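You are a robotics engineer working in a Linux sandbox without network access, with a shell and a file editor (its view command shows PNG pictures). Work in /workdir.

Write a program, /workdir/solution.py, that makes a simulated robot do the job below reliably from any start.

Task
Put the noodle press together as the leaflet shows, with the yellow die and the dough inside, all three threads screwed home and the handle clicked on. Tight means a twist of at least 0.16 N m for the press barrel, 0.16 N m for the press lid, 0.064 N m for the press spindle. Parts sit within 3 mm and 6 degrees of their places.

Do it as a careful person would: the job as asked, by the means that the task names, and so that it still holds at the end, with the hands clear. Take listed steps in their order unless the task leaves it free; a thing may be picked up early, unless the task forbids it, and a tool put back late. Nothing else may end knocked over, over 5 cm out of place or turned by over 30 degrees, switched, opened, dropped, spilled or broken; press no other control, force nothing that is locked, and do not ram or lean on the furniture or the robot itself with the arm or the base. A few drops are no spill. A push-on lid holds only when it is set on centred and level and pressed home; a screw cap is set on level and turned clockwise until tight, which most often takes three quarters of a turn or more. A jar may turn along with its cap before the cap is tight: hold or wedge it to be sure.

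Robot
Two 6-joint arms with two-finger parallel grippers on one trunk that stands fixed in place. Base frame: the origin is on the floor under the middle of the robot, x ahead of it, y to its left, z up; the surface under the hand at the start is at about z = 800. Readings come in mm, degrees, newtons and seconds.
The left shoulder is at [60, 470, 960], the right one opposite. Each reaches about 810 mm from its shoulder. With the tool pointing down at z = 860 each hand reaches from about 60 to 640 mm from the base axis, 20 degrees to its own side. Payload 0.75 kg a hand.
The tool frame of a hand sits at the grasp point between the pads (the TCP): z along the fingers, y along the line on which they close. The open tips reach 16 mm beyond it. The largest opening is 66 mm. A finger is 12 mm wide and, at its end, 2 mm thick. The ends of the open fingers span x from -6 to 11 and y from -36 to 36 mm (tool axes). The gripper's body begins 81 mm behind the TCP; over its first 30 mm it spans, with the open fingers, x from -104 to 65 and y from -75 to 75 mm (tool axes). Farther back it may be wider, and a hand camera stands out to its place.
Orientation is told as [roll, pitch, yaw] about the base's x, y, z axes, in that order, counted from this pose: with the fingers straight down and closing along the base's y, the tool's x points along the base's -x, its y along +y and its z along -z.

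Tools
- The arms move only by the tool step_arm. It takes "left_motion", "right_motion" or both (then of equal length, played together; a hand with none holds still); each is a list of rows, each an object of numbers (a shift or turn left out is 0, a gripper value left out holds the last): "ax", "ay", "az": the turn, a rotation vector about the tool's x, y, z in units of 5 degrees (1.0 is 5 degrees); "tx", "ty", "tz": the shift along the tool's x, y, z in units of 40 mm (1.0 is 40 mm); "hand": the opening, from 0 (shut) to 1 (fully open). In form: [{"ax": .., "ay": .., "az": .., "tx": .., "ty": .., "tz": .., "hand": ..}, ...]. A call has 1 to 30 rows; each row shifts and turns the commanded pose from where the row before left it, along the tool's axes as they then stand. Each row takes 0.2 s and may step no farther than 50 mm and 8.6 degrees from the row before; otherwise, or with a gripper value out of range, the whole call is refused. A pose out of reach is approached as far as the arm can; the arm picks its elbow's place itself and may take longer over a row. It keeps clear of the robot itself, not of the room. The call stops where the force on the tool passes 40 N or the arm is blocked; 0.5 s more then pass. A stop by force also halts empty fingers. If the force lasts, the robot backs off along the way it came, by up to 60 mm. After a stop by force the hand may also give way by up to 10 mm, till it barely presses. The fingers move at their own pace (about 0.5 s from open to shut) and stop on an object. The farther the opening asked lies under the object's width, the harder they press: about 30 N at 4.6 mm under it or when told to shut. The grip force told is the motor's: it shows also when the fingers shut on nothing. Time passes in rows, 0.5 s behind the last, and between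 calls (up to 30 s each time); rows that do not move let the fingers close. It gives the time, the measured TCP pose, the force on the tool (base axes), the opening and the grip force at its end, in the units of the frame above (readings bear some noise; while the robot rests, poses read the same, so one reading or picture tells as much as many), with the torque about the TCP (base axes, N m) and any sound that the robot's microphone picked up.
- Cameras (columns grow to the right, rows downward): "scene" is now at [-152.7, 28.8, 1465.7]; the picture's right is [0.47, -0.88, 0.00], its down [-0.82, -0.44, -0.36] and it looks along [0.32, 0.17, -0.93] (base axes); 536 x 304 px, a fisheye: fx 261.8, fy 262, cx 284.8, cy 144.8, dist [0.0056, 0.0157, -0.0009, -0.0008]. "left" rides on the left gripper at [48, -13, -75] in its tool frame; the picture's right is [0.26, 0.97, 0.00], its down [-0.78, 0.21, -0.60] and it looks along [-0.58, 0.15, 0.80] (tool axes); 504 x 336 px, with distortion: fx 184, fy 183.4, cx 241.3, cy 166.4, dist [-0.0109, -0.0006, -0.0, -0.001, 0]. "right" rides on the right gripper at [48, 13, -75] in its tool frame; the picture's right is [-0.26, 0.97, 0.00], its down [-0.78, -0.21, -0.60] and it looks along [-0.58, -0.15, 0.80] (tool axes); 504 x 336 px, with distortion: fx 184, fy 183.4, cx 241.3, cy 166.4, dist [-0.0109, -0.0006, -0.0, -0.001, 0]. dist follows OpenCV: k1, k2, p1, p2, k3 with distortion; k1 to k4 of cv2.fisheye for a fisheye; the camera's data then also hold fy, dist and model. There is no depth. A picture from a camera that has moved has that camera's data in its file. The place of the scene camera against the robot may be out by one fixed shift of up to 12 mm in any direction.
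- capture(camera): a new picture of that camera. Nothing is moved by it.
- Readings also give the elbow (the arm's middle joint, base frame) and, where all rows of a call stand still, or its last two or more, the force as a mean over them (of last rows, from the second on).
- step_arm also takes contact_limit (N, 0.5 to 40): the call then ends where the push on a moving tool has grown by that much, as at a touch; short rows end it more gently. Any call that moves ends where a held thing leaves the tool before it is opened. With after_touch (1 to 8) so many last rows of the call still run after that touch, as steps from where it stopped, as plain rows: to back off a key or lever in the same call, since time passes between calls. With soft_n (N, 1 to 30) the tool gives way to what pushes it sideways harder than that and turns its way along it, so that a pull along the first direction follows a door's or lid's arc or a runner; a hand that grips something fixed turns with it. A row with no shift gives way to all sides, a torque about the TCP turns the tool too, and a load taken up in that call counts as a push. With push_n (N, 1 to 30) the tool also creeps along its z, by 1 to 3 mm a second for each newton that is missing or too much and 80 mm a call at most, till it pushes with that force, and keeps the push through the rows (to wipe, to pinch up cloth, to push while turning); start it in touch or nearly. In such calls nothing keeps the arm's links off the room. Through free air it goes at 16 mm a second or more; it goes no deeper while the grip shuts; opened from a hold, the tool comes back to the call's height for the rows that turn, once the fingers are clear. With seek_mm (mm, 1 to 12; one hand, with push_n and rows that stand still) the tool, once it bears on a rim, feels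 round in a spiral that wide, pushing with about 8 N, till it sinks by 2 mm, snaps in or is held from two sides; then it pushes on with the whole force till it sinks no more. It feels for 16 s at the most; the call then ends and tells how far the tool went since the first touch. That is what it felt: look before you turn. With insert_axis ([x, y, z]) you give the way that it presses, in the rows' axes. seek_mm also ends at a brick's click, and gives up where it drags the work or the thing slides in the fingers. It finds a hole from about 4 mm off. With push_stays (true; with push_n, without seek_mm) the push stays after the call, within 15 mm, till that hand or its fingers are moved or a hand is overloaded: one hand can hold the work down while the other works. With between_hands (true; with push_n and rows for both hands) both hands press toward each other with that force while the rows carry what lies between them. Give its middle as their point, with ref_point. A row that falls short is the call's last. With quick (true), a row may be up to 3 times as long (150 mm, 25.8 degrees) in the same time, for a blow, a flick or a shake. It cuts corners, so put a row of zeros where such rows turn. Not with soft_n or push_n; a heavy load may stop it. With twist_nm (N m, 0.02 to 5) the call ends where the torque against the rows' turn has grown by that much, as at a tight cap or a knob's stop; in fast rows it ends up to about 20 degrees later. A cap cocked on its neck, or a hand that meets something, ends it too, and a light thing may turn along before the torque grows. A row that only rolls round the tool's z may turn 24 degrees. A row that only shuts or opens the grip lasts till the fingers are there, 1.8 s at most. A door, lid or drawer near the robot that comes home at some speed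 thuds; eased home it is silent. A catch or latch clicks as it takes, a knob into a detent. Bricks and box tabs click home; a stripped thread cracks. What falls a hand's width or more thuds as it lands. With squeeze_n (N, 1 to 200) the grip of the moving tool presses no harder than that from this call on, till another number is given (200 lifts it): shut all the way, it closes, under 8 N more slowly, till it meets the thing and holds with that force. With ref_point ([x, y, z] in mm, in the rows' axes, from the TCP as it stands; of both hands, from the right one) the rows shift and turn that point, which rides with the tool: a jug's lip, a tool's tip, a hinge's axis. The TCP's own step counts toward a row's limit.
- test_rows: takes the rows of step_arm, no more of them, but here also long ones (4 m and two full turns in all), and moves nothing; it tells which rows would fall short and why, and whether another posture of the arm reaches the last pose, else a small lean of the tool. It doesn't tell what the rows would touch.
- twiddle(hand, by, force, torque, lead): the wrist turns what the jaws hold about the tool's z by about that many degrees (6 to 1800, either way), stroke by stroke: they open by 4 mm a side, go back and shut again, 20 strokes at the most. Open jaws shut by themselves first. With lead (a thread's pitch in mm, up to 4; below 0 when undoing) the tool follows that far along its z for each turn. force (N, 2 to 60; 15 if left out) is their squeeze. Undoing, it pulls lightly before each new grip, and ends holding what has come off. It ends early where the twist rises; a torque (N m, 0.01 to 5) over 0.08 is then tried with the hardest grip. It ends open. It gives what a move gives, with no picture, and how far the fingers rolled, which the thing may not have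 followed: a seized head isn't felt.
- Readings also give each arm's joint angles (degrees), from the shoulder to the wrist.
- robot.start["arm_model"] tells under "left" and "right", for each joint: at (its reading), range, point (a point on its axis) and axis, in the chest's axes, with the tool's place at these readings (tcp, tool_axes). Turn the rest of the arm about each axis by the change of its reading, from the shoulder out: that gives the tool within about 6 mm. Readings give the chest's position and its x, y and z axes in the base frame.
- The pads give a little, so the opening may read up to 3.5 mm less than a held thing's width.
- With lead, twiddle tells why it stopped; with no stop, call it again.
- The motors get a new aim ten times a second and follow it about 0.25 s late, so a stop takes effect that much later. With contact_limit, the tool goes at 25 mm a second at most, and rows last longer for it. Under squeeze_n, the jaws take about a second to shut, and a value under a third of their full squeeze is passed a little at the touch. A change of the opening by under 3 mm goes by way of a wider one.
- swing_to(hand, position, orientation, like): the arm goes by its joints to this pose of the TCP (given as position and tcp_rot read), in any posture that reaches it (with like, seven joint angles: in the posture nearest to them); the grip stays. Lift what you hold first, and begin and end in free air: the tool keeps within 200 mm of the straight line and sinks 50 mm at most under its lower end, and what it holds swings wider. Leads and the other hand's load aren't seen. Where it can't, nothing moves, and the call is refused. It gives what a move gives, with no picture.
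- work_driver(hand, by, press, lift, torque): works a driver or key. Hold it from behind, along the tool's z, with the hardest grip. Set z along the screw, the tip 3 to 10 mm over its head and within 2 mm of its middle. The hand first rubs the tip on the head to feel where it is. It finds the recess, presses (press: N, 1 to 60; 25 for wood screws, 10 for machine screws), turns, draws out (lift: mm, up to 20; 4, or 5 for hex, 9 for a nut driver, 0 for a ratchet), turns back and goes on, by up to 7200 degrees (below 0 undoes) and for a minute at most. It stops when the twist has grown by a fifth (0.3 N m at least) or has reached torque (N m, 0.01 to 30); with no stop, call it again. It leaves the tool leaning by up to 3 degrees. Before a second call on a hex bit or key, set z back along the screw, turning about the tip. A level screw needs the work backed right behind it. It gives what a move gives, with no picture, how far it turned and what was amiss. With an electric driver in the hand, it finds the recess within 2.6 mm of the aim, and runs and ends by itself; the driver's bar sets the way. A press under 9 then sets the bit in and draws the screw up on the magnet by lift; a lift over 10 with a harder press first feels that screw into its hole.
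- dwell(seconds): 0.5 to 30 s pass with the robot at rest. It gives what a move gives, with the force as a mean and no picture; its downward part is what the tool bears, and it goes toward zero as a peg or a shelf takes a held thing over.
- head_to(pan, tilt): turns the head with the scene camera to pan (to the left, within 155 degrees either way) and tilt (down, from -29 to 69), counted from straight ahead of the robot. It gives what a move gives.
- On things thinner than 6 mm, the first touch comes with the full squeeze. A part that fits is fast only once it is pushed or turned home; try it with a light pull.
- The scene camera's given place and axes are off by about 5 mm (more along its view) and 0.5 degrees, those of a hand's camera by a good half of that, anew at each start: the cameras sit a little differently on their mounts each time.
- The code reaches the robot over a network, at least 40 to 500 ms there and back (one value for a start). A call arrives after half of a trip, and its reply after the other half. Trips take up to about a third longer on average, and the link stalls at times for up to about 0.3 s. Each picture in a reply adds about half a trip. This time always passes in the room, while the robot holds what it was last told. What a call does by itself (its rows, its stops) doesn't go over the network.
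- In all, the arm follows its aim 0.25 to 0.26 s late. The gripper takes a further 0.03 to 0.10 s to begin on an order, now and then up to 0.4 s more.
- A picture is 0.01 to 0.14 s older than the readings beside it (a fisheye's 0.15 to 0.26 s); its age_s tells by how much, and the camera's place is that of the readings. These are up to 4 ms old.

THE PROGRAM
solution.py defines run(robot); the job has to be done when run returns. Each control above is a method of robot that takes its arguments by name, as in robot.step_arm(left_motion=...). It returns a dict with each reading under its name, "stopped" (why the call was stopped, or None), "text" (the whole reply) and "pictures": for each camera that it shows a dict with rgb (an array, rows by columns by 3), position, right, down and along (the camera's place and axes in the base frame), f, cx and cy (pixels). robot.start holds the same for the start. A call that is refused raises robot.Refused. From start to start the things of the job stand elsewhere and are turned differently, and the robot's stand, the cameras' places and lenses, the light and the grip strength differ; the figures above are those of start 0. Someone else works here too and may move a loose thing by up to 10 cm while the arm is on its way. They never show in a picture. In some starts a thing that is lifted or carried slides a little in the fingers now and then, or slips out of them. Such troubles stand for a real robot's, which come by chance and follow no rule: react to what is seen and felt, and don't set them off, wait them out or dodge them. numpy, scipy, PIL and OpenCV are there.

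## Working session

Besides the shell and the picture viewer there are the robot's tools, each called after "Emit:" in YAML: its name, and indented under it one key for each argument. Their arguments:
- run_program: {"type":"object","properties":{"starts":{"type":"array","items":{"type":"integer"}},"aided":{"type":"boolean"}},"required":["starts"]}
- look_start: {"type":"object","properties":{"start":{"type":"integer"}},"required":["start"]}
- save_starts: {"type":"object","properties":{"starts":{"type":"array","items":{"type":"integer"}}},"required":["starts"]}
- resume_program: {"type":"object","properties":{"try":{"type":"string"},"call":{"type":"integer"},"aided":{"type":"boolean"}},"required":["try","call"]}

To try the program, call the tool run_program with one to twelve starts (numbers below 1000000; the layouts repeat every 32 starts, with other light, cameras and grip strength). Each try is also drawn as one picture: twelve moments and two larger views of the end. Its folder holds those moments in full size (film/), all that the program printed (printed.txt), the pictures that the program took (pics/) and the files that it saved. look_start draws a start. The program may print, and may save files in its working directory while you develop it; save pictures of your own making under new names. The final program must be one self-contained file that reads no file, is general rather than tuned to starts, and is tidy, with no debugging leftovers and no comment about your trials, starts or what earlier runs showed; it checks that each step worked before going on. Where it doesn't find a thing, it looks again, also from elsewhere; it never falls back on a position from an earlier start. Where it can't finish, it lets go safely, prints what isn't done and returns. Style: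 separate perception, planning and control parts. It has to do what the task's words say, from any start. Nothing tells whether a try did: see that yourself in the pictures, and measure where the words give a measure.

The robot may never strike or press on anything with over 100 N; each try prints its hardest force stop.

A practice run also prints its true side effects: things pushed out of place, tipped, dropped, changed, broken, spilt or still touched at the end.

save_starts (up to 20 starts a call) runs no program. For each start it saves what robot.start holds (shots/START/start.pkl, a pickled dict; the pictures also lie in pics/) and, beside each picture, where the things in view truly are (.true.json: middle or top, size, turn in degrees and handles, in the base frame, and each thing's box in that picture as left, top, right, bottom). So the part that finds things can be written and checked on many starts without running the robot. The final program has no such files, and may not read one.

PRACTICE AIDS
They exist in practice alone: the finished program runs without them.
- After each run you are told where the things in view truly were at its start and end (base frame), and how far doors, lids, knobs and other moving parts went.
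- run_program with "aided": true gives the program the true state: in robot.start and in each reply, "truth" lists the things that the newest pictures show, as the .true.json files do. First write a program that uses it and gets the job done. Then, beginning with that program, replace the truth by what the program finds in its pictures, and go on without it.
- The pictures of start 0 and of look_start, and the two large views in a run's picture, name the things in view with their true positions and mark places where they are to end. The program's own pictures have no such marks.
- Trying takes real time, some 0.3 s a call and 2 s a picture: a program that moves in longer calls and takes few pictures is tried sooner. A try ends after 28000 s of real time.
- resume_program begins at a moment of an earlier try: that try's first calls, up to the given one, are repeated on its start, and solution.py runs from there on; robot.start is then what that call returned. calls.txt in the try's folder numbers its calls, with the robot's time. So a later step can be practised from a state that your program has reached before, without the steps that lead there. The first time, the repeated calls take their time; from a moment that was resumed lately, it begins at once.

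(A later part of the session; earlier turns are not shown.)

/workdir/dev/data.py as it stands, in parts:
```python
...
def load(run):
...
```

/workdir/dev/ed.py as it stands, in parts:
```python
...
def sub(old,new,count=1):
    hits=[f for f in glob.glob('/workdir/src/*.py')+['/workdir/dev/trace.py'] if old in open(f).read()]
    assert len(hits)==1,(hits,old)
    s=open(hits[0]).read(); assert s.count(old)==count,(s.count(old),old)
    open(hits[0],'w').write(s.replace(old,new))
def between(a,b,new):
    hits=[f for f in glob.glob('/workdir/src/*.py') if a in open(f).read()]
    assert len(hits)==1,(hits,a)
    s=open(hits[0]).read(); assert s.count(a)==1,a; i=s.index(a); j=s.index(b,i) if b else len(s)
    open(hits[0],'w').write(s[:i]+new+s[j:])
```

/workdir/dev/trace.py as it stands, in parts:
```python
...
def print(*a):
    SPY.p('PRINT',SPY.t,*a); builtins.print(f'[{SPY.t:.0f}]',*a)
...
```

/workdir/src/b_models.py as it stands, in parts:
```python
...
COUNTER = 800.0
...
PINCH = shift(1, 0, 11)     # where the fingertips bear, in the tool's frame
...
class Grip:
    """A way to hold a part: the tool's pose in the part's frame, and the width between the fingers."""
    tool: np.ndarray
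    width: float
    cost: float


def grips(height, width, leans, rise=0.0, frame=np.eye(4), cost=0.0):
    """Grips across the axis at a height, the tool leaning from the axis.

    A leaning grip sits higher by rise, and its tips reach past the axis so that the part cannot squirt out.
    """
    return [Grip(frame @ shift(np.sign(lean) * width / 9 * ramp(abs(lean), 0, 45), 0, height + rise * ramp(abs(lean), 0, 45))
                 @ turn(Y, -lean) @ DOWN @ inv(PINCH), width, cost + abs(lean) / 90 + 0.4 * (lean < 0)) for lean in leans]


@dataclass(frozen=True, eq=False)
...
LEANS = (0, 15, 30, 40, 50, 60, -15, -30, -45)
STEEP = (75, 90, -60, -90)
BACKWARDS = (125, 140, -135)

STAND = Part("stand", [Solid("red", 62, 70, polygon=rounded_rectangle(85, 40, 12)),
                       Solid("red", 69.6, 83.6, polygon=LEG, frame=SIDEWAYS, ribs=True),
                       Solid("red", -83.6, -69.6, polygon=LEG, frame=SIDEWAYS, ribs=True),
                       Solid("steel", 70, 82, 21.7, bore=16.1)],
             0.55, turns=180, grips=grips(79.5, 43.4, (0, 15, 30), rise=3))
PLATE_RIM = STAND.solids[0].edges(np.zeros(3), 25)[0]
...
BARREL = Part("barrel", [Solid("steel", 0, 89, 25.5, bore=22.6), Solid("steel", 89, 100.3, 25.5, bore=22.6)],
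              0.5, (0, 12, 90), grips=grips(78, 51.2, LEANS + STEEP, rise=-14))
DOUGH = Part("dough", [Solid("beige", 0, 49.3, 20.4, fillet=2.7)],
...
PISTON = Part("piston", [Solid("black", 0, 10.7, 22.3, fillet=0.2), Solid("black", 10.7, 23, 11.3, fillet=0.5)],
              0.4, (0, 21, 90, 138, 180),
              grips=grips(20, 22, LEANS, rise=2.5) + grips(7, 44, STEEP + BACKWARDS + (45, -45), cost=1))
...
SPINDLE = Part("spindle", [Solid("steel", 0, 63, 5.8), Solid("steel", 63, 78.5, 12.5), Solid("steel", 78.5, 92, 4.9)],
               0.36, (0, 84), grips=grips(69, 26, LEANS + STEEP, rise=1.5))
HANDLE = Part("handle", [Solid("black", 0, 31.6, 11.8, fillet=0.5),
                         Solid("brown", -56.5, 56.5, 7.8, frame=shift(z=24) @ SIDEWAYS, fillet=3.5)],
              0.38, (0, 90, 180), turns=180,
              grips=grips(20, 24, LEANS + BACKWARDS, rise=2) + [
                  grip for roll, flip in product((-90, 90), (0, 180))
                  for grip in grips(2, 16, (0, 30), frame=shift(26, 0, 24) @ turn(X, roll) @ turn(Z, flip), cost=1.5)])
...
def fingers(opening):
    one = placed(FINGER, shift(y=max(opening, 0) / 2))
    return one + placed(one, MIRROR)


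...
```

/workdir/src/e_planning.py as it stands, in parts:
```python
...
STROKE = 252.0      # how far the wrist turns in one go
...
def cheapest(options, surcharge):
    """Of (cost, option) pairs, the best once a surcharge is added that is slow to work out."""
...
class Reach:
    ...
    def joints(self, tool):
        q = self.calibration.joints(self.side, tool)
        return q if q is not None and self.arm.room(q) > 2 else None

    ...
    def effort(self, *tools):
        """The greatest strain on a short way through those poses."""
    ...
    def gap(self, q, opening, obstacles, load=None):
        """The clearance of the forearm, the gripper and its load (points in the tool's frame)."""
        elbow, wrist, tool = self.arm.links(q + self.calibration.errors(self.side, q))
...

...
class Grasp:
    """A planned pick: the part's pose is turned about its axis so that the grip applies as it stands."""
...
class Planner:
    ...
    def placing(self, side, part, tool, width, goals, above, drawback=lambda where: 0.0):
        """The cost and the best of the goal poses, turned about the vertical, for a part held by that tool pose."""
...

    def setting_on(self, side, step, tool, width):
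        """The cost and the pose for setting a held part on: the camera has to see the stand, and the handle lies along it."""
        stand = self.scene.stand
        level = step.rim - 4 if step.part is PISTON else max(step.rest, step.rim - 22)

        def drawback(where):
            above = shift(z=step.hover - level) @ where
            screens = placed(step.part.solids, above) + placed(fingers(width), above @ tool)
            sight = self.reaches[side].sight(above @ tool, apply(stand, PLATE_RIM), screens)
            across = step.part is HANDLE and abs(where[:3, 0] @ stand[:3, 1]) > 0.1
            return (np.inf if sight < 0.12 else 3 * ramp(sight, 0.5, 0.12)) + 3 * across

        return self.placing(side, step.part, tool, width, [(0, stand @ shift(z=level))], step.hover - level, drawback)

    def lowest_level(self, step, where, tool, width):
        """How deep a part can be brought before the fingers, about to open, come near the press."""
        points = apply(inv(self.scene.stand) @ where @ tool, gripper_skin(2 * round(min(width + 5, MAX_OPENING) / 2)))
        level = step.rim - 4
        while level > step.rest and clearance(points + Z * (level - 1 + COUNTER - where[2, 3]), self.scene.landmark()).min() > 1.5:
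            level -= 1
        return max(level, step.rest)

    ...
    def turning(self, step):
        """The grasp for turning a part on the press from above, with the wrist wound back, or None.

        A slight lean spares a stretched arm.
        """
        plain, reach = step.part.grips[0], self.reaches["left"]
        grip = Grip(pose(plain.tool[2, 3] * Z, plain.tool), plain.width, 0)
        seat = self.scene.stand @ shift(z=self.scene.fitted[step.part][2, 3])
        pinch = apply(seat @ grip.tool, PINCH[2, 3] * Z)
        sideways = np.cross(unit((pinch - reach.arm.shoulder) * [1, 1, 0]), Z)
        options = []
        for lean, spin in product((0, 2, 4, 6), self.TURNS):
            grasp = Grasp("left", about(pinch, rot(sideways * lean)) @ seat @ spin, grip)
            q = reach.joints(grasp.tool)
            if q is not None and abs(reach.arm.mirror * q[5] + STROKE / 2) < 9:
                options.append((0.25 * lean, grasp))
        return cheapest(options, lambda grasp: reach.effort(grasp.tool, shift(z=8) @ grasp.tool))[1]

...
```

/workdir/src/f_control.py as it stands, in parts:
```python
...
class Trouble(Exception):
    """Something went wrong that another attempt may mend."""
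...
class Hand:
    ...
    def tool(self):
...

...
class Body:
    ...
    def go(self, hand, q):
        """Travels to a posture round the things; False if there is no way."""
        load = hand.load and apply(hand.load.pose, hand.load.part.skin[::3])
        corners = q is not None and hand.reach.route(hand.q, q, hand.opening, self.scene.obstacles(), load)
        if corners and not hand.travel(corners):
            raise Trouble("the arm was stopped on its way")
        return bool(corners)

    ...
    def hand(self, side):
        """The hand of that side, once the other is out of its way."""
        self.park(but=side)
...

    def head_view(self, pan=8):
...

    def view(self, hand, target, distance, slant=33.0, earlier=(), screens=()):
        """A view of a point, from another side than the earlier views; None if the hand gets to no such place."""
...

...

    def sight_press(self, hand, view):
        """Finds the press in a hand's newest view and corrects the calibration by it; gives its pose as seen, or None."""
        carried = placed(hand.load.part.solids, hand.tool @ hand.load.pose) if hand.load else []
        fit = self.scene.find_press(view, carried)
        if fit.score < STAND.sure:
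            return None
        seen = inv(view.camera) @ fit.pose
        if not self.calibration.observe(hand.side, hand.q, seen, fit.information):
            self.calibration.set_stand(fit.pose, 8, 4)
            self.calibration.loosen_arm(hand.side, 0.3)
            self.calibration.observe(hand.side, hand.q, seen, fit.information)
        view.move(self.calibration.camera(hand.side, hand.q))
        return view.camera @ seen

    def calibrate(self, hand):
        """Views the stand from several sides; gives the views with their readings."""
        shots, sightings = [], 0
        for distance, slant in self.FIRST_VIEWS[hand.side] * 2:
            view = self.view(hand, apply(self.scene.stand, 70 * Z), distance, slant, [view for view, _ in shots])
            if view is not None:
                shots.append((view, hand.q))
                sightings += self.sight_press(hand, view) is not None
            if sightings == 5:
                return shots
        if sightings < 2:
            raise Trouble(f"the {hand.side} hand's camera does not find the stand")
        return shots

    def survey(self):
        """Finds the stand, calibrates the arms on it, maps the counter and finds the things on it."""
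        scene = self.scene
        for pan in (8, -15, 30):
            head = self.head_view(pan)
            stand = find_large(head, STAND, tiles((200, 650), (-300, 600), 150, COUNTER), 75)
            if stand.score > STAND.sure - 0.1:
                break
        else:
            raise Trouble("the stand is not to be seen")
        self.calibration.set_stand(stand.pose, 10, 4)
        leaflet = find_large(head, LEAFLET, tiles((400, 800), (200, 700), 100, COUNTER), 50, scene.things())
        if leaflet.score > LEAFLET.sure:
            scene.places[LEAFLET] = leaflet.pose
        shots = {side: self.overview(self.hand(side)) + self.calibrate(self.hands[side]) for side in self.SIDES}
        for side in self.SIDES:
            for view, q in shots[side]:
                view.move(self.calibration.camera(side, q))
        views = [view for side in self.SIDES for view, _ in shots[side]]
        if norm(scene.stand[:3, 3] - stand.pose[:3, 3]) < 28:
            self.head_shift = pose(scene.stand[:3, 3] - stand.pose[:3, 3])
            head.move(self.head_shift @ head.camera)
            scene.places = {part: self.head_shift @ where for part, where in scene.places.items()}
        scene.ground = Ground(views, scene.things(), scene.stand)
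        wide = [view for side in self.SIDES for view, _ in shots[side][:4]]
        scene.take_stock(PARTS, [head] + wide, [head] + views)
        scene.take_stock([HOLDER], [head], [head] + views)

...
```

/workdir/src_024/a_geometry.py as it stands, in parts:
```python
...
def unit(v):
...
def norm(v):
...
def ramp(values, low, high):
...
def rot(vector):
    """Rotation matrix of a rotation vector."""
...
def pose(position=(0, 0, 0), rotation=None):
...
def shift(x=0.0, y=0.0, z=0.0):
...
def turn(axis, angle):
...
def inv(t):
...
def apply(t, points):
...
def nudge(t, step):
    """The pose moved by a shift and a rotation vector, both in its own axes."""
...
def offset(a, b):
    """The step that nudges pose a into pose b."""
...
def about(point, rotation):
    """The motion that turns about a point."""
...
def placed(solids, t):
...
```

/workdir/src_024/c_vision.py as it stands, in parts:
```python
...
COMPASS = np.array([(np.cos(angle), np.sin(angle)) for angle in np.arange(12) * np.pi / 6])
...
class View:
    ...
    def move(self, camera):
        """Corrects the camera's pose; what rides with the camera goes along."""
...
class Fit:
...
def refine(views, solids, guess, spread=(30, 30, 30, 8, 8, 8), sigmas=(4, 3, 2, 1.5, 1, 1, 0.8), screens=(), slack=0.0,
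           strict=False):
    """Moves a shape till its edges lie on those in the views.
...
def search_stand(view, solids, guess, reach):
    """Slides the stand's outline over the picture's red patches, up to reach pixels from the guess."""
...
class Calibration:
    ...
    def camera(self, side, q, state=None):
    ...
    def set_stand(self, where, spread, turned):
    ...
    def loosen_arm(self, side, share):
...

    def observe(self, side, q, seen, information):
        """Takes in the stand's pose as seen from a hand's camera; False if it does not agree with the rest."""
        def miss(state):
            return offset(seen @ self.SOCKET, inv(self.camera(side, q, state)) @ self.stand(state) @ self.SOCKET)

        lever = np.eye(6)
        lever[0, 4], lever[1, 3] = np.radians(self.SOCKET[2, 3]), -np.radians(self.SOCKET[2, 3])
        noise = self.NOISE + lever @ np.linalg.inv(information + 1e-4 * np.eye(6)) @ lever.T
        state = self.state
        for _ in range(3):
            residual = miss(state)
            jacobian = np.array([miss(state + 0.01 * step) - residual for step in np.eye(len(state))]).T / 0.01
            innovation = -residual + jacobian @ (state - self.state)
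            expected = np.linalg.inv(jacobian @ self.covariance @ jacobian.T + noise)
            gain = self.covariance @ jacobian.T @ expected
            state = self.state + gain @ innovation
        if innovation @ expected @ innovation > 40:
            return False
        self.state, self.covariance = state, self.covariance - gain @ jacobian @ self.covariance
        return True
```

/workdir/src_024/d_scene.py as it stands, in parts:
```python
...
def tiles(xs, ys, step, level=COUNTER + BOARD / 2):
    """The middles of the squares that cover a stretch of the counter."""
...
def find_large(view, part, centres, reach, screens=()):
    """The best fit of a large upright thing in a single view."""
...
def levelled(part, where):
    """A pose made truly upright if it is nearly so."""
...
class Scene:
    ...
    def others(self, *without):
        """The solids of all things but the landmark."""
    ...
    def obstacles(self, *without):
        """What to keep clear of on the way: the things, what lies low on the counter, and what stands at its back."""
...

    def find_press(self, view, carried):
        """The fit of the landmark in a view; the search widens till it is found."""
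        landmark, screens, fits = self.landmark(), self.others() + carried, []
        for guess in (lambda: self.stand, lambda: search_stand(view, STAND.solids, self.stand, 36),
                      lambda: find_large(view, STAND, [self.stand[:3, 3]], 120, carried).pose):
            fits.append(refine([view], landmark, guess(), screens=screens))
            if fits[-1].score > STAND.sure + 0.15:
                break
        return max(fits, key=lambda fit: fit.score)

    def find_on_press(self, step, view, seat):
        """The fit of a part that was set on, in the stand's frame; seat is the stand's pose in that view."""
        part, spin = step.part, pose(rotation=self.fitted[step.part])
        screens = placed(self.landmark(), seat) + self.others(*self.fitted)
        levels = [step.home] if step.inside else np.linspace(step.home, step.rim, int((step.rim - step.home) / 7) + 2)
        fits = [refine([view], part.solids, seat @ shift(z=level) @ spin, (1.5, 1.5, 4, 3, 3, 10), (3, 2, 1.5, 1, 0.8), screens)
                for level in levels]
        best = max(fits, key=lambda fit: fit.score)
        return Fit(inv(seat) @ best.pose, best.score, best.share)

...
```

View /workdir/dev/m.png

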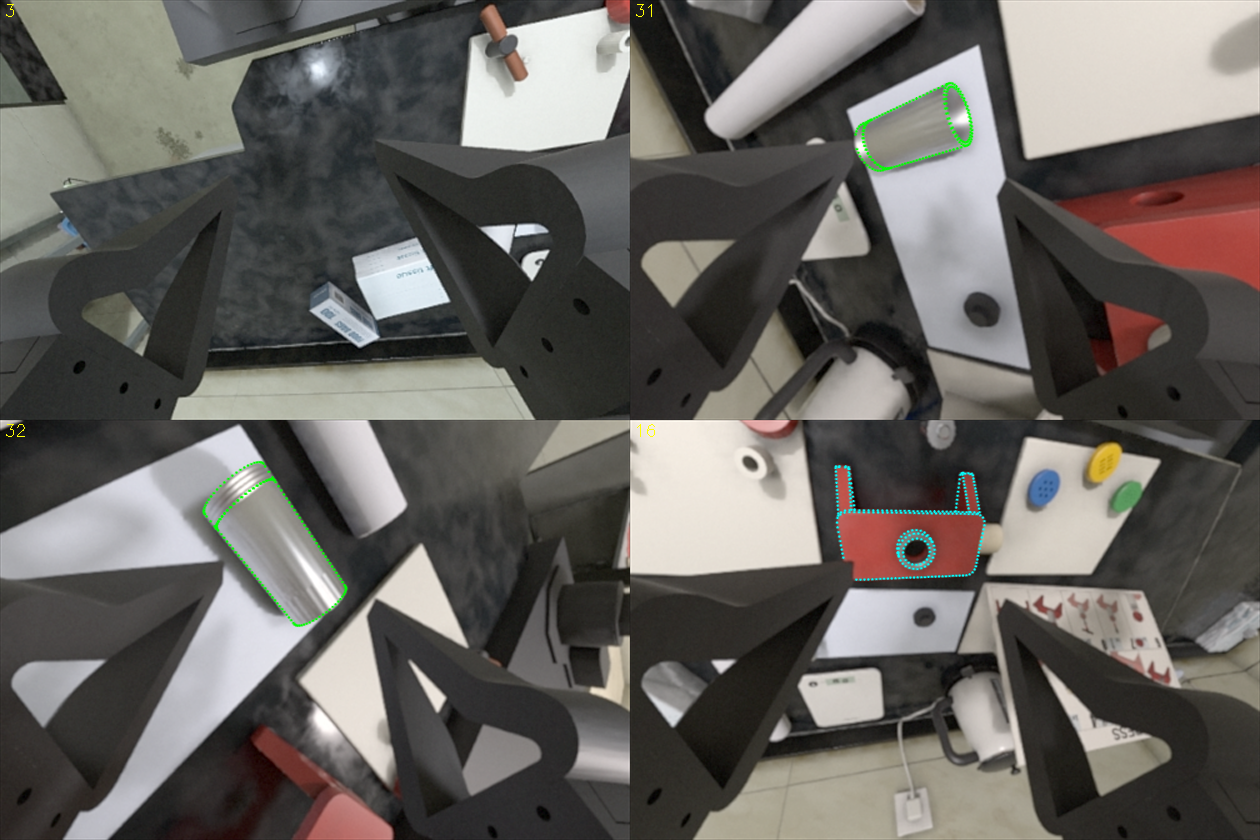

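```bash
cd /workdir; head -c 900 dev/tab.txt; echo; cat dev/lib.py; ls shots | head -40 | tr '\n' ' '; ls shots/0 shots/0/pics; python3 -c "
import json,glob
d=json.load(open(sorted(glob.glob('shots/0/pics/*scene*true.json'))[0])); print(type(d)); t=d if isinstance(d,list) else d.get('things'); print(t[0]); print([x['name'] for x in t])"
```

```text
## noodle press stand
0 [346, 167, 841] [170.0, 144.0, 82.0] -85.0 0 [800.0, 882.0]
1 [455, 198, 841] [170.0, 144.0, 82.0] -88.0 0 [800.0, 882.0]
2 [385, 121, 841] [170.0, 144.0, 82.0] -93.0 0 [800.0, 882.0]
3 [343, 161, 841] [170.0, 144.0, 82.0] -99.0 0 [800.0, 882.0]
4 [435, 70, 841] [170.0, 144.0, 82.0] -90.0 0 [800.0, 882.0]
5 [463, 154, 841] [170.0, 144.0, 82.0] 85.0 0 [800.0, 882.0]
6 [407, 185, 841] [170.0, 144.0, 82.0] -77.0 0 [800.0, 882.0]
7 [400, 102, 841] [170.0, 144.0, 82.0] -104.0 0 [800.0, 882.0]
8 [339, 65, 841] [170.0, 144.0, 82.0] 5.0 0 [800.0, 882.0]
9 [335, 120, 841] [170.0, 144.0, 82.0] -90.0 0 [800.0, 882.0]
10 [354, 114, 841] [170.0, 144.0, 82.0] 6.0 0 [800.0, 882.0]
11 [301, 62, 841] [170.0, 144.0, 82.0] 98.0 0 [800.0, 882.0]
12 [463, 94, 841] [170.0, 144.0, 82.0] 92.0 0 [800.0, 882.0]
13 [343, 189, 841] [170.0, 144.0, 82.0] 6.0 0 [800.0, 882.0]
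14 [486, 59, 841] 
"""loads the sources as one namespace + dev tools"""
import glob,pickle,sys,time,os
for _f in sorted(glob.glob('/workdir/src/*.py')): exec(compile(open(_f).read(),_f,'exec'))
np.set_printoptions(precision=2,suppress=True,linewidth=170)
SHAPES={p.name:p.solids for p in PARTS}; SHAPES['stand']=STAND.solids; PART={p.name:p for p in PARTS}
NAMES={'noodle press stand':'stand','yellow noodle die':'die','dough log':'dough','press piston':'piston','press barrel':'barrel','press lid':'lid','press spindle':'spindle','press handle':'handle'}
def draw(view,line,im=None,sc=2,col=(0,255,0)):
    if im is None: im=cv2.resize(view.rgb,None,fx=sc,fy=sc,interpolation=cv2.INTER_CUBIC)
    if line is not None:
        for (u,v),k in zip(line.uv,line.outside): cv2.circle(im,(int((u+.5)*sc*16-8),int((v+.5)*sc*16-8)),9,col if k<0 else (0,200,255),-1,cv2.LINE_AA,4)
    return im
def tile(ims,cols,path='/workdir/dev/m.png'):
    h=max(i.shape[0] for i in ims);w=max(i.shape[1] for i in ims)
    W=np.zeros((h*((len(ims)+cols-1)//cols),w*cols,3),np.uint8)
    for k,im in enumerate(ims): W[(k//cols)*h:(k//cols)*h+im.shape[0],(k%cols)*w:(k%cols)*w+im.shape[1]]=im
    cv2.imwrite(path,W[...,::-1])
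class Spy:
    """logs every call to log.txt and keeps the truth"""
    def __init__(s,robot):
        s._r=robot; s.start=robot.start; s.Refused=robot.Refused; s.f=open('log.txt','w',buffering=1); s.n=0; s.truth={}; s._note(robot.start); s.shots=[]; s.t=0
    def _note(s,rep):
        for t in rep.get('truth') or []: s.truth[NAMES.get(t['name'],t['name'])]=t
    def p(s,*a): print(*a,file=s.f)
    def __getattr__(s,name):
        fn=getattr(s._r,name)
        def call(**kw):
            rep=fn(**kw); s._note(rep)
            if name!='test_rows': s.n+=1
            side=kw.get('hand') or ('left' if 'left_motion' in kw else 'right' if 'right_motion' in kw else 'left' if name=='dwell' else None)
            opts={k[:7]:(len(v) if k.endswith('motion') else np.round(v,2).tolist() if isinstance(v,(list,float)) else v) for k,v in kw.items()}
            if side and name!='test_rows':
                ex={k:v for k,v in rep.items() if not k.startswith(('left_','right_','chest','head','left j','right j','stops so','stopped in')) and k not in('text','t','stopped','pictures','truth')}
                s.p(f'  #{s.n}',rep['t'],name[:4],opts,rep[side+'_position'],rep[side+'_tcp_rot'],'F',rep[side+'_ft_force'],'T',rep[side+'_ft_torque'],'o',rep[side+'_opening'],rep[side+'_finger_force'],rep['stopped'] or '',ex or '')
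            elif name=='capture': s.p(f'  #{s.n} capture',kw['camera'],len(s.shots)); s.shots.append(dict(n=s.n,cam=kw['camera'],pic=rep['pictures'][kw['camera']],truth=rep.get('truth')))
            else: s.p(f'  #{s.n}',name,opts)
            return rep
        return call
    def save(s): pickle.dump(s.shots,open('shots.pkl','wb'))
    def true_pose(s,n):
        t=s.truth[n]; return pose(np.array(t['centre'])-Z*t['size'][2]/2,rot(Z*t['yaw']))
def tilted(hd,tl,sp=0): return turn(Z,hd)@turn(Y,-tl)@DOWN@turn(Z,sp)
def setup(robot):
    arms={h:Arm(h,robot.start) for h in('left','right')}
    rep=robot.dwell(seconds=1)
    pics={h:robot.capture(camera=h)['pictures'][h] for h in arms}
    mounts={h:inv(told_tool(rep,h))@told_pose(pics[h]) for h in arms}
    robot.p({h:np.r_[m[:3,3],rotvec(m)] for h,m in mounts.items()})
    cal=Calibration(arms,mounts)
    for h in arms: cal.set_mount(h,*fit_mount([(pics[h],rep[h+'_opening'])],mounts[h])); robot.p('mount',cal.state[cal.SLOTS[h]][8:])
    return cal,{h:Hand(robot,h,arms[h],cal) for h in arms}

def goto(robot,H,T,within=None):
    q=H.calibration.joints(H.side,T)
    if q is None or H.arm.room(q)<1: robot.p('NO IK',H.side,T[:3,3],q); return False
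    H.sweep(q,rest=1); robot.p('err',offset(T,H.tool),'dq',H.q-q)
    if within: H.settle(T,within); robot.p('settled',offset(T,H.tool))
    return True
def aim_at(c,R,far,lat=-15):
    return pose(np.array(c)-R[:3,:3]@[lat,0,far],R)
def see_stand(robot,H,solids=None,reach=36):
    cal=H.calibration; v=H.look(); S=solids or SHAPES['stand']; g=cal.stand()
    f=refine([v],S,search_stand(v,S,g,reach) if reach else g)
    ok=cal.observe(H.side,H.q,inv(v.camera)@f.pose,f.information)
    robot.p('stand',round(f.score,2),round(f.share,2),ok,'pre',offset(g@shift(z=80),f.pose@shift(z=80)),'post',offset(inv(cal.camera(H.side,H.q))@cal.stand()@shift(z=80),inv(v.camera)@f.pose@shift(z=80)))
    v.camera=cal.camera(H.side,H.q); robot.shots[-1].update(camera=v.camera,q=H.q,opening=H.opening,tool=H.tool)
    return v,f
def snap(robot,H,tag=''):
    v=H.look(); robot.shots[-1].update(camera=v.camera,q=H.q,opening=H.opening,tool=H.tool,tag=tag); return v
def calibrate(robot,cal,hands,sides=('left','right')):
    c=apply(cal.stand(),[0,0,75])
    for h in sides:
        H=hands[h]; hd=heading(c-H.arm.shoulder)
        views=[(10,140,0,0),(0,110,70,0),(0,110,170,0),(0,100,-80,0),(35,130,0,35),(35,130,0,-30),(0,130,0,0)] if h=='left' else [(45,190,0,0),(45,150,0,25),(45,150,0,-25),(50,150,70,0),(50,150,160,0),(50,150,-70,0)]
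        for tl,far,sp,dh in views:
            if goto(robot,H,aim_at(c,tilted(hd+dh,tl,sp),far)): see_stand(robot,H)
        robot.p(cal.state,'\n',np.sqrt(np.diag(cal.covariance)))
        if h!=sides[-1]: goto(robot,H,pose([300,430,1080],DOWN))

def checkpoint(robot,name,cal,hands,**extra):
    rep=robot.dwell(seconds=.5)
    for H in hands.values(): H.read(rep)
    d=dict(n=robot.n,run=os.path.basename(os.getcwd()),state=cal.state,cov=cal.covariance,mounts=cal.mounts,arms={h:H.arm.__dict__ for h,H in hands.items()},wound={h:H.wound for h,H in hands.items()},truth=robot.truth,extra=extra)
    pickle.dump(d,open(f'/workdir/dev/ck/{name}.pkl','wb')); print('checkpoint',name,d['run'],robot.n); robot.p('CHECKPOINT',name,robot.n)
def restore(robot,name):
    d=pickle.load(open(f'/workdir/dev/ck/{name}.pkl','rb')); arms={}
    for h,a in d['arms'].items(): arms[h]=Arm.__new__(Arm); arms[h].__dict__.update(a)
    cal=Calibration(arms,d['mounts']); cal.state=d['state']; cal.covariance=d['cov']
    hands={h:Hand(robot,h,arms[h],cal) for h in arms}
    for h in hands: hands[h].wound=d['wound'][h]
    robot.n=d['n']; robot.truth={**d['truth'],**robot.truth}
    return cal,hands,d['extra']
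def runner(main):
    def run(robot):
        robot=Spy(robot)
        try: main(robot)
        finally: robot.save()
    return run
def tr(robot,*names):
    for n in names:
        t=robot.truth[n]; robot.p('TRUTH',n,t['centre'],'yaw',t['yaw'],'tilt',t['tilt'],t['foot_top_z'])
def wire(view,hulls,im,sc,col=(0,255,0)):
    for H in hulls:
        P=H.skin(3); P=P[(P-view.eye)@view.camera[:3,2]>3]
        uv=(view.project(P)+.5)*sc-.5
        cv2.polylines(im,[cv2.convexHull(np.clip(uv,-3000,3000).astype(np.int32))],True,col,1,cv2.LINE_AA)
    return im
def big(view,sc=2,g=.7): return cv2.resize((255*(view.rgb/255.)**g).astype(np.uint8),None,fx=sc,fy=sc,interpolation=cv2.INTER_CUBIC)

def sview(s):
    return View(s['pic'],s['camera'],placed(fingers(s['opening']),s['tool']))
def grasp_pose(part,height,azimuth,lean=0):
    """tool pose: TCP on the part's axis at that height; azimuth = base heading of the tool's -x"""
    R=swing(Z,part[:3,2])
    return pose(apply(part,Z*height),R)@turn(Z,azimuth)@turn(Y,-lean)@DOWN
def fit_part(robot,views,name,guess,spread=(20,20,20,8,8,1),sigmas=(4,3,2,2,1.5,1,1,.8),screens=()):
    f=refine(views,SHAPES[name],guess,spread=spread,sigmas=sigmas,screens=screens)
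    h=max(s.z1 for s in SHAPES[name][:1 if name=='handle' else 9])
    robot.p('FIT',name,apply(f.pose,Z*h/2),'axis',f.pose[:3,2],'tilt',round(tilt(f.pose),1),'score',round(f.score,2),round(f.share,2)); tr(robot,name)
    robot.shots[-1].setdefault('fits',[]).append((name,f.pose)); return f
def in_hand(robot,H,name,held):
    v=snap(robot,H,'held'); f=fit_part(robot,[v],name,H.tool@held,spread=(5,2,5,3,8,1)); out=inv(H.tool)@f.pose
    robot.p('held',out[:3,3],out[:3,2],'was',held[:3,3],held[:3,2]); return out
def tool_for(H,held,target,azimuth):
    """tool pose that brings the held part's axis onto the target's, tool's -x heading about azimuth"""
    T=target@inv(held); d=azimuth-heading(-T[:3,0])
    return target@turn(Z,d)@inv(held)
def at(robot,H,T): robot.p('at',offset(T,H.tool),'band',H.band)
def rel(robot,H,held,seat): robot.p('rel',(inv(seat)@H.tool@held)[:3,3],(inv(seat)@H.tool@held)[:3,2])
def orbit(robot,H,name,views,h=None):
    c=np.array(robot.truth[name]['centre']); hd=heading(c-H.arm.shoulder)
    for tl,far,sp,dh in views:
        if goto(robot,H,aim_at(c,tilted(hd+dh,tl,sp),far,-5)): snap(robot,H,'orbit '+name)
def roll(robot,H,deg,step=12,**kw):
    n=int(np.ceil(abs(deg)/step)); return H.call([{'az':deg/n/5}]*n,**kw)
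def glide(robot,H,goal,gaps=(10,3,0),**kw):
    for g in gaps:
        if not H.slide(goal@shift(z=-g),pace=12,**kw): break
    at(robot,H,goal)
def regrip(robot,H,name,level,height,az,opening=66):
    cal=H.calibration; part=cal.stand()@shift(z=level); H.open_to(opening)
    H.slide(shift(z=40)@H.tool); g=grasp_pose(part,height,az)
    goto(robot,H,g@shift(z=-30)); v=snap(robot,H,'regrip')
    f=fit_part(robot,[v],name,part,spread=(5,5,5,1,1,1)); g=grasp_pose(pose(f.pose[:3,3]),height,az)
    glide(robot,H,g)
def twiddle(robot,H,name,**kw):
    H.read(robot.twiddle(hand=H.side,**kw)); H.wound=np.zeros(6); snap(robot,H); tr(robot,name,'stand')

def pick(robot,H,name,height,az,opening,lift=70,views=((70,90),(70,0)),axis=Z,lean=0):
    h=robot.truth[name]['size'][2]
    def G(part): return grasp_pose(pose(apply(part,Z*height),swing(Z,axis)),0,az,lean)
    for k in range(3):
        c=np.array(robot.truth[name]['centre']); part=pose(c,swing(Z,axis))@shift(z=-h/2)@turn(Z,robot.truth[name]['yaw']); vs=[]
        for far,sp in views:
            if goto(robot,H,G(part)@shift(z=-far)@turn(Z,sp)): vs.append(snap(robot,H,'orbit '+name))
        if norm(c-robot.truth[name]['centre'])<4: break
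    part=fit_part(robot,vs,name,part,spread=(5,5,2,1,1,1)).pose; part[2,3]+=c[2]-apply(part,Z*h/2)[2]; g=G(part)
    H.open_to(opening); glide(robot,H,g,(25,10,3,0)); snap(robot,H,'open')
    H.open_to(0); snap(robot,H,'shut'); tr(robot,name); assert H.opening>3
    held=inv(H.tool)@part; held[1,3]-=apply(held,Z*height)[1]
    H.slide(shift(z=lift)@H.tool,rest=1); in_hand(robot,H,name,held); return held
def hover(robot,H,name,held,level,az,gaps=(45,25,12),refit=True):
    cal=H.calibration; seat=cal.stand()@shift(z=level)
    goto(robot,H,tool_for(H,held,seat@shift(z=gaps[0]),az))
    for k,gap in enumerate(gaps):
        if k: H.slide(tool_for(H,held,seat@shift(z=gap),az),pace=12)
        v=H.look(); robot.shots[-1].update(camera=v.camera,q=H.q,opening=H.opening,tool=H.tool,tag='hover')
        v.screens+=placed(SHAPES[name],H.tool@held); cal.loosen_stand(.7,.3); f=refine([v],SHAPES['stand'][:3],cal.stand(),screens=placed(TOWER,cal.stand()))
        ok=cal.observe(H.side,H.q,inv(v.camera)@f.pose,f.information); robot.p('stand',ok,round(f.score,2),round(f.share,2),cal.state[28:])
        v=View(robot.shots[-1]['pic'],cal.camera(H.side,H.q),placed(fingers(H.opening),H.tool))
        f=fit_part(robot,[v],name,H.tool@held,spread=(3,1,2,2,4,1))
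        if refit: held=inv(H.tool)@f.pose
        seat=cal.stand()@shift(z=level); rel(robot,H,held,seat)
    return held,seat
TOWER=[]
def set_on(robot,H,name,held,seat,az,depth,push=4,seek=True):
    H.slide(tool_for(H,held,seat@shift(z=depth),az),pace=4,contact_limit=4); rel(robot,H,held,seat); snap(robot,H,'touch'); tr(robot,name)
    if seek:
        H.call([STILL]*2,push_n=push,seek_mm=4); rel(robot,H,held,seat); snap(robot,H,'sought'); tr(robot,name,'stand')
0 1 10 11 12 13 14 15 16 17 18 19 2 20 21 22 23 24 25 26 27 28 29 3 30 31 4 5 6 7 8 9 shots/0:
pics
start.pkl

shots/0/pics:
000_left.json
000_left.png
000_left.true.json
000_right.json
000_right.png
000_right.true.json
000_scene.json
000_scene.png
000_scene.true.json
<class 'dict'>
{'name': 'noodle press stand', 'centre': [346.0, 167.0, 841.0], 'size': [170.0, 144.0, 82.0], 'yaw': -85.0, 'tilt': 0, 'foot_top_z': [800.0, 882.0], 'box': [286, 40, 354, 98]}
['noodle press stand', 'yellow noodle die', 'dough log', 'press piston', 'press barrel', 'press lid', 'press spindle', 'press handle', 'noodle press leaflet', 'blue noodle die', 'white draining board', 'green noodle die', 'carton flap', 'full tissue pack', 'kettle lid', 'kettle switch']
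```

```bash
cd /workdir; cat > dev/lay.py <<'E'
import json,glob,numpy as np
N={'noodle press stand':'stand','yellow noodle die':'die','dough log':'dough','press piston':'piston','press barrel':'barrel','press lid':'lid','press spindle':'spindle','press handle':'handle'}
L={}
for s in range(32):
    L[s]={}
    for f in glob.glob(f'/workdir/shots/{s}/pics/*true.json'):
        for t in json.load(open(f))['things']:
            if t['name'] in N: L[s][N[t['name']]]=t
if __name__=='__main__':
    for n in N.values():
        a=np.array([L[s][n]['centre'][:2] for s in L if n in L[s]])
        print(n,len(a),a.min(0),a.max(0),' '.join(f"{s}:({L[s][n]['centre'][0]:.0f},{L[s][n]['centre'][1]:.0f})t{L[s][n]['tilt']:.0f}" for s in L if n in L[s] and L[s][n]['tilt']>5))
E
python3 dev/lay.py
```

```text
stand 32 [301.  49.] [486. 198.] 
die 32 [213.  63.] [608. 578.] 13:(213,371)t23 14:(364,283)t8 16:(218,306)t25 22:(395,197)t26 25:(363,265)t29 28:(376,197)t30 29:(488,235)t29
dough 32 [210. 122.] [532. 547.] 0:(345,279)t90 10:(348,547)t90 16:(384,273)t51 21:(382,547)t90
piston 32 [208.  59.] [668. 569.] 7:(496,239)t23 11:(208,269)t26 12:(451,452)t21 13:(330,569)t17 17:(325,191)t18 19:(481,439)t21 21:(214,267)t16 27:(214,372)t18 28:(252,293)t17
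barrel 32 [ 243. -368.] [586. 223.] 0:(520,-5)t90 4:(435,-44)t12 9:(380,-312)t90 18:(309,-366)t90 29:(539,-311)t90
lid 32 [ 230. -344.] [655. 100.] 0:(230,20)t18 1:(445,-212)t12 2:(426,-257)t13 10:(439,-31)t11 11:(402,-311)t14 14:(396,-133)t19 26:(263,-49)t15 28:(445,-283)t11 29:(409,-250)t16 31:(486,-135)t14
spindle 32 [ 216. -327.] [609. 240.] 22:(539,19)t84 26:(566,121)t83
handle 32 [ 215. -349.] [565.  52.] 9:(252,-273)t90
```

```bash
cd /workdir; cp -r src src_025; cat dev/ed.py; cat > /tmp/e1.py <<'E'
import sys; sys.path.insert(0,'/workdir/dev')
from ed import *
E
grep -n "self.view\b" src/*.py
```

```text
import glob
def sub(old,new,count=1):
    hits=[f for f in glob.glob('/workdir/src/*.py')+['/workdir/dev/trace.py'] if old in open(f).read()]
    assert len(hits)==1,(hits,old)
    s=open(hits[0]).read(); assert s.count(old)==count,(s.count(old),old)
    open(hits[0],'w').write(s.replace(old,new))
def between(a,b,new):
    hits=[f for f in glob.glob('/workdir/src/*.py') if a in open(f).read()]
    assert len(hits)==1,(hits,a)
    s=open(hits[0]).read(); assert s.count(a)==1,a; i=s.index(a); j=s.index(b,i) if b else len(s)
    open(hits[0],'w').write(s[:i]+new+s[j:])
src/f_control.py:272:            view = self.view(hand, apply(self.scene.stand, 70 * Z), distance, slant, [view for view, _ in shots])
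src/f_control.py:323:            views += filter(None, [self.view(hand, middle, distance, earlier=views, screens=screens)])
src/g_job.py:191:        self.view = view = hand.look()
```

```bash
cd /workdir; cat > /tmp/e1.py <<'E'
import sys; sys.path.insert(0,'/workdir/dev')
from ed import *
# models
sub("BACKWARDS = (125, 140, -135)","BACKWARDS = (110, 125, 140, -115, -135)")
sub("grips=grips(78, 51.2, LEANS + STEEP, rise=-14))","grips=grips(78, 51.2, LEANS + STEEP, rise=-14) + grips(36, 51.2, BACKWARDS))")
sub("grips=grips(69, 26, LEANS + STEEP, rise=1.5))","grips=grips(69, 26, LEANS + STEEP + BACKWARDS, rise=1.5))")
# calibration
sub('''    def observe(self, side, q, seen, information):''','''    def weighed(self, where, information):
        """The stand's pose as seen, drawn towards the known one in those ways that the view tells little of."""
        known = np.diag(1 / np.square([1.5, 1.5, 1.5, 0.5, 0.5, 0.5]))
        return nudge(self.stand(), np.linalg.solve(information + known, information @ offset(self.stand(), where)))

    def observe(self, side, q, seen, information):''')
# scene
between("    def find_press(self, view, carried):","    def find_on_press(",'''    def find_press(self, view, carried):
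        """The fit of the landmark in a view; the search widens till it is found."""
        stand, landmark, screens, fits = self.stand, self.landmark(), self.others() + carried, []
        for guess in (lambda: stand, lambda: search_stand(view, STAND.solids, stand, 36),
                      lambda: find_large(view, STAND, [stand[:3, 3]], 120, carried).pose):
            where = guess()
            fits.append(refine([view], landmark, where @ turn(Z, 180 * (where[:3, 0] @ stand[:3, 0] < 0)), screens=screens))
            if fits[-1].score > STAND.sure + 0.15:
                break
        return max(fits, key=lambda fit: fit.score)

    def track(self, part, view, where):
        """Where a part that is being screwed on stands now."""
        screens = placed(self.landmark(), self.stand)
        fit = refine([view], part.solids, where, (4, 4, 3, 0.7, 0.7, 10), (5, 3, 2, 1.5, 1, 0.8), screens)
        return pose(levelled(part, fit.pose)[:3, 3], where) if fit.score > 0.3 else where

''')
# planning
between("    def setting_on(self, side, step, tool, width):","    def lowest_level(",'''    def sight(self, side, tool, opening, carried):
        """How much of the stand a hand's camera sees past its fingers and the solids that it carries."""
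        stand = self.scene.stand
        tower = [solid for part, where in self.scene.fitted.items() for solid in placed(part.solids, stand @ where)]
        return self.reaches[side].sight(tool, apply(stand, PLATE_RIM), placed(fingers(opening) + carried, tool) + tower)

    def outlooks(self, side, tool, opening, load):
        """Poses at or near a tool's pose from which the camera sees much of the stand, the best first."""
        reach, options = self.reaches[side], []
        for way in [0 * Z] + [np.r_[far * bearing, up] for far, up, bearing in product((70, 140), (20, 70), COMPASS)]:
            sight = self.sight(side, pose(way) @ tool, opening, load.solids if load else [])
            options.append((3 * ramp(sight, 0.45, 0) + norm(way) / 200, way))
        for _, way in sorted(options, key=lambda option: option[0]):
            q = reach.joints(pose(way) @ tool)
            if q is not None and (not way.any() or reach.gap(q, opening, self.scene.obstacles(), load and load.skin) > 20):
                yield pose(way) @ tool

    def setting_on(self, side, step, tool, width):
        """The cost and the pose for setting a held part on: the camera should see the stand, and the handle lie along it."""
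        stand, carried = self.scene.stand, placed(step.part.solids, inv(tool))
        level = step.rim - 4 if step.part is PISTON else max(step.rest, step.rim - 22)

        def drawback(where):
            sight = self.sight(side, shift(z=step.hover - level) @ where @ tool, width, carried)
            across = step.part is HANDLE and abs(where[:3, 0] @ stand[:3, 1]) > 0.1
            return 3 * ramp(sight, 0.5, 0.2) + 4 * ramp(sight, 0.2, 0.1) + 3 * across

        return self.placing(side, step.part, tool, width, [(0, stand @ shift(z=level))], step.hover - level, drawback)

''')
between("        plain, reach = step.part.grips[0], self.reaches[\"left\"]","        return cheapest(options, lambda grasp: reach.effort(grasp.tool, shift(z=8)",'''        plain, reach = step.part.grips[0], self.reaches["left"]
        seat = self.scene.stand @ shift(z=self.scene.fitted[step.part][2, 3])
        upright = pose(plain.tool[2, 3] * Z, plain.tool)
        sideways = np.cross(unit((seat[:3, 3] - reach.arm.shoulder) * [1, 1, 0]), Z) @ seat[:3, :3]
        options = []
        for lean, spin in product((0, 2, 4, 6), self.TURNS):
            leaning = about(apply(upright, PINCH[2, 3] * Z), rot(sideways * lean))
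            grasp = Grasp("left", seat, Grip(leaning @ spin @ upright, plain.width, 0))
            q = reach.joints(grasp.tool)
            if q is not None and abs(reach.arm.mirror * q[5] + STROKE / 2) < 9:
                options.append((0.25 * lean, grasp))
''')
# control
sub('''    width: float


class Hand:''','''    width: float
    origin: np.ndarray      # where it was picked up

    @property
    def solids(self):
        return placed(self.part.solids, self.pose)

    @property
    def skin(self):
        return apply(self.pose, self.part.skin[::3])


class Hand:''')
sub('''        load = hand.load and apply(hand.load.pose, hand.load.part.skin[::3])
''','''        load = hand.load and hand.load.skin
''')
between("    def sight_press(self, hand, view):","    def calibrate(self, hand):",'''    def sight_press(self, hand, view):
        """Finds the press in a hand's newest view and corrects the calibration by it.

        Gives its fit; if it is not found, that is the known pose with no score.
        """
        calibration = self.calibration
        fit = self.scene.find_press(view, placed(hand.load.solids, hand.tool) if hand.load else [])
        seen = inv(view.camera) @ fit.pose
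        if fit.score < STAND.sure:
            return Fit(self.scene.stand)
        if not calibration.observe(hand.side, hand.q, seen, fit.information):
            if fit.score < STAND.sure + 0.1 or fit.share < 0.3:
                return Fit(self.scene.stand)
            calibration.set_stand(fit.pose, 8, 4)
            calibration.loosen_arm(hand.side, 0.3)
            calibration.observe(hand.side, hand.q, seen, fit.information)
        view.move(calibration.camera(hand.side, hand.q))
        return Fit(calibration.weighed(view.camera @ seen, fit.information), fit.score)

    def find_stand(self):
        """Looks for the stand with the head's camera; gives the view that shows it."""
        for pan in (8, -15, 30):
            head = self.head_view(pan)
            stand = find_large(head, STAND, tiles((200, 650), (-300, 600), 150, COUNTER), 75)
            if stand.score > STAND.sure - 0.1:
                self.calibration.set_stand(stand.pose, 10, 4)
                return head
        raise Trouble("the stand is not to be seen")

''')
sub("sightings += self.sight_press(hand, view) is not None","sightings += self.sight_press(hand, view).score > 0")
between('''        scene = self.scene
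        for pan in (8, -15, 30):''',"        leaflet = find_large(",'''        scene, head = self.scene, self.find_stand()
        first = scene.stand[:3, 3]
''')
sub('''        if norm(scene.stand[:3, 3] - stand.pose[:3, 3]) < 28:
            self.head_shift = pose(scene.stand[:3, 3] - stand.pose[:3, 3])''','''        if norm(scene.stand[:3, 3] - first) < 28:
            self.head_shift = pose(scene.stand[:3, 3] - first) @ self.head_shift''')
E
python3 /tmp/e1.py; grep -n "head_shift" src/*.py
```

```text
src/f_control.py:217:        self.head_shift = np.eye(4)
src/f_control.py:247:        return View(picture, self.head_shift @ told_pose(picture))
src/f_control.py:319:            self.head_shift = pose(scene.stand[:3, 3] - first) @ self.head_shift
src/f_control.py:320:            head.move(self.head_shift @ head.camera)
src/f_control.py:321:            scene.places = {part: self.head_shift @ where for part, where in scene.places.items()}
```

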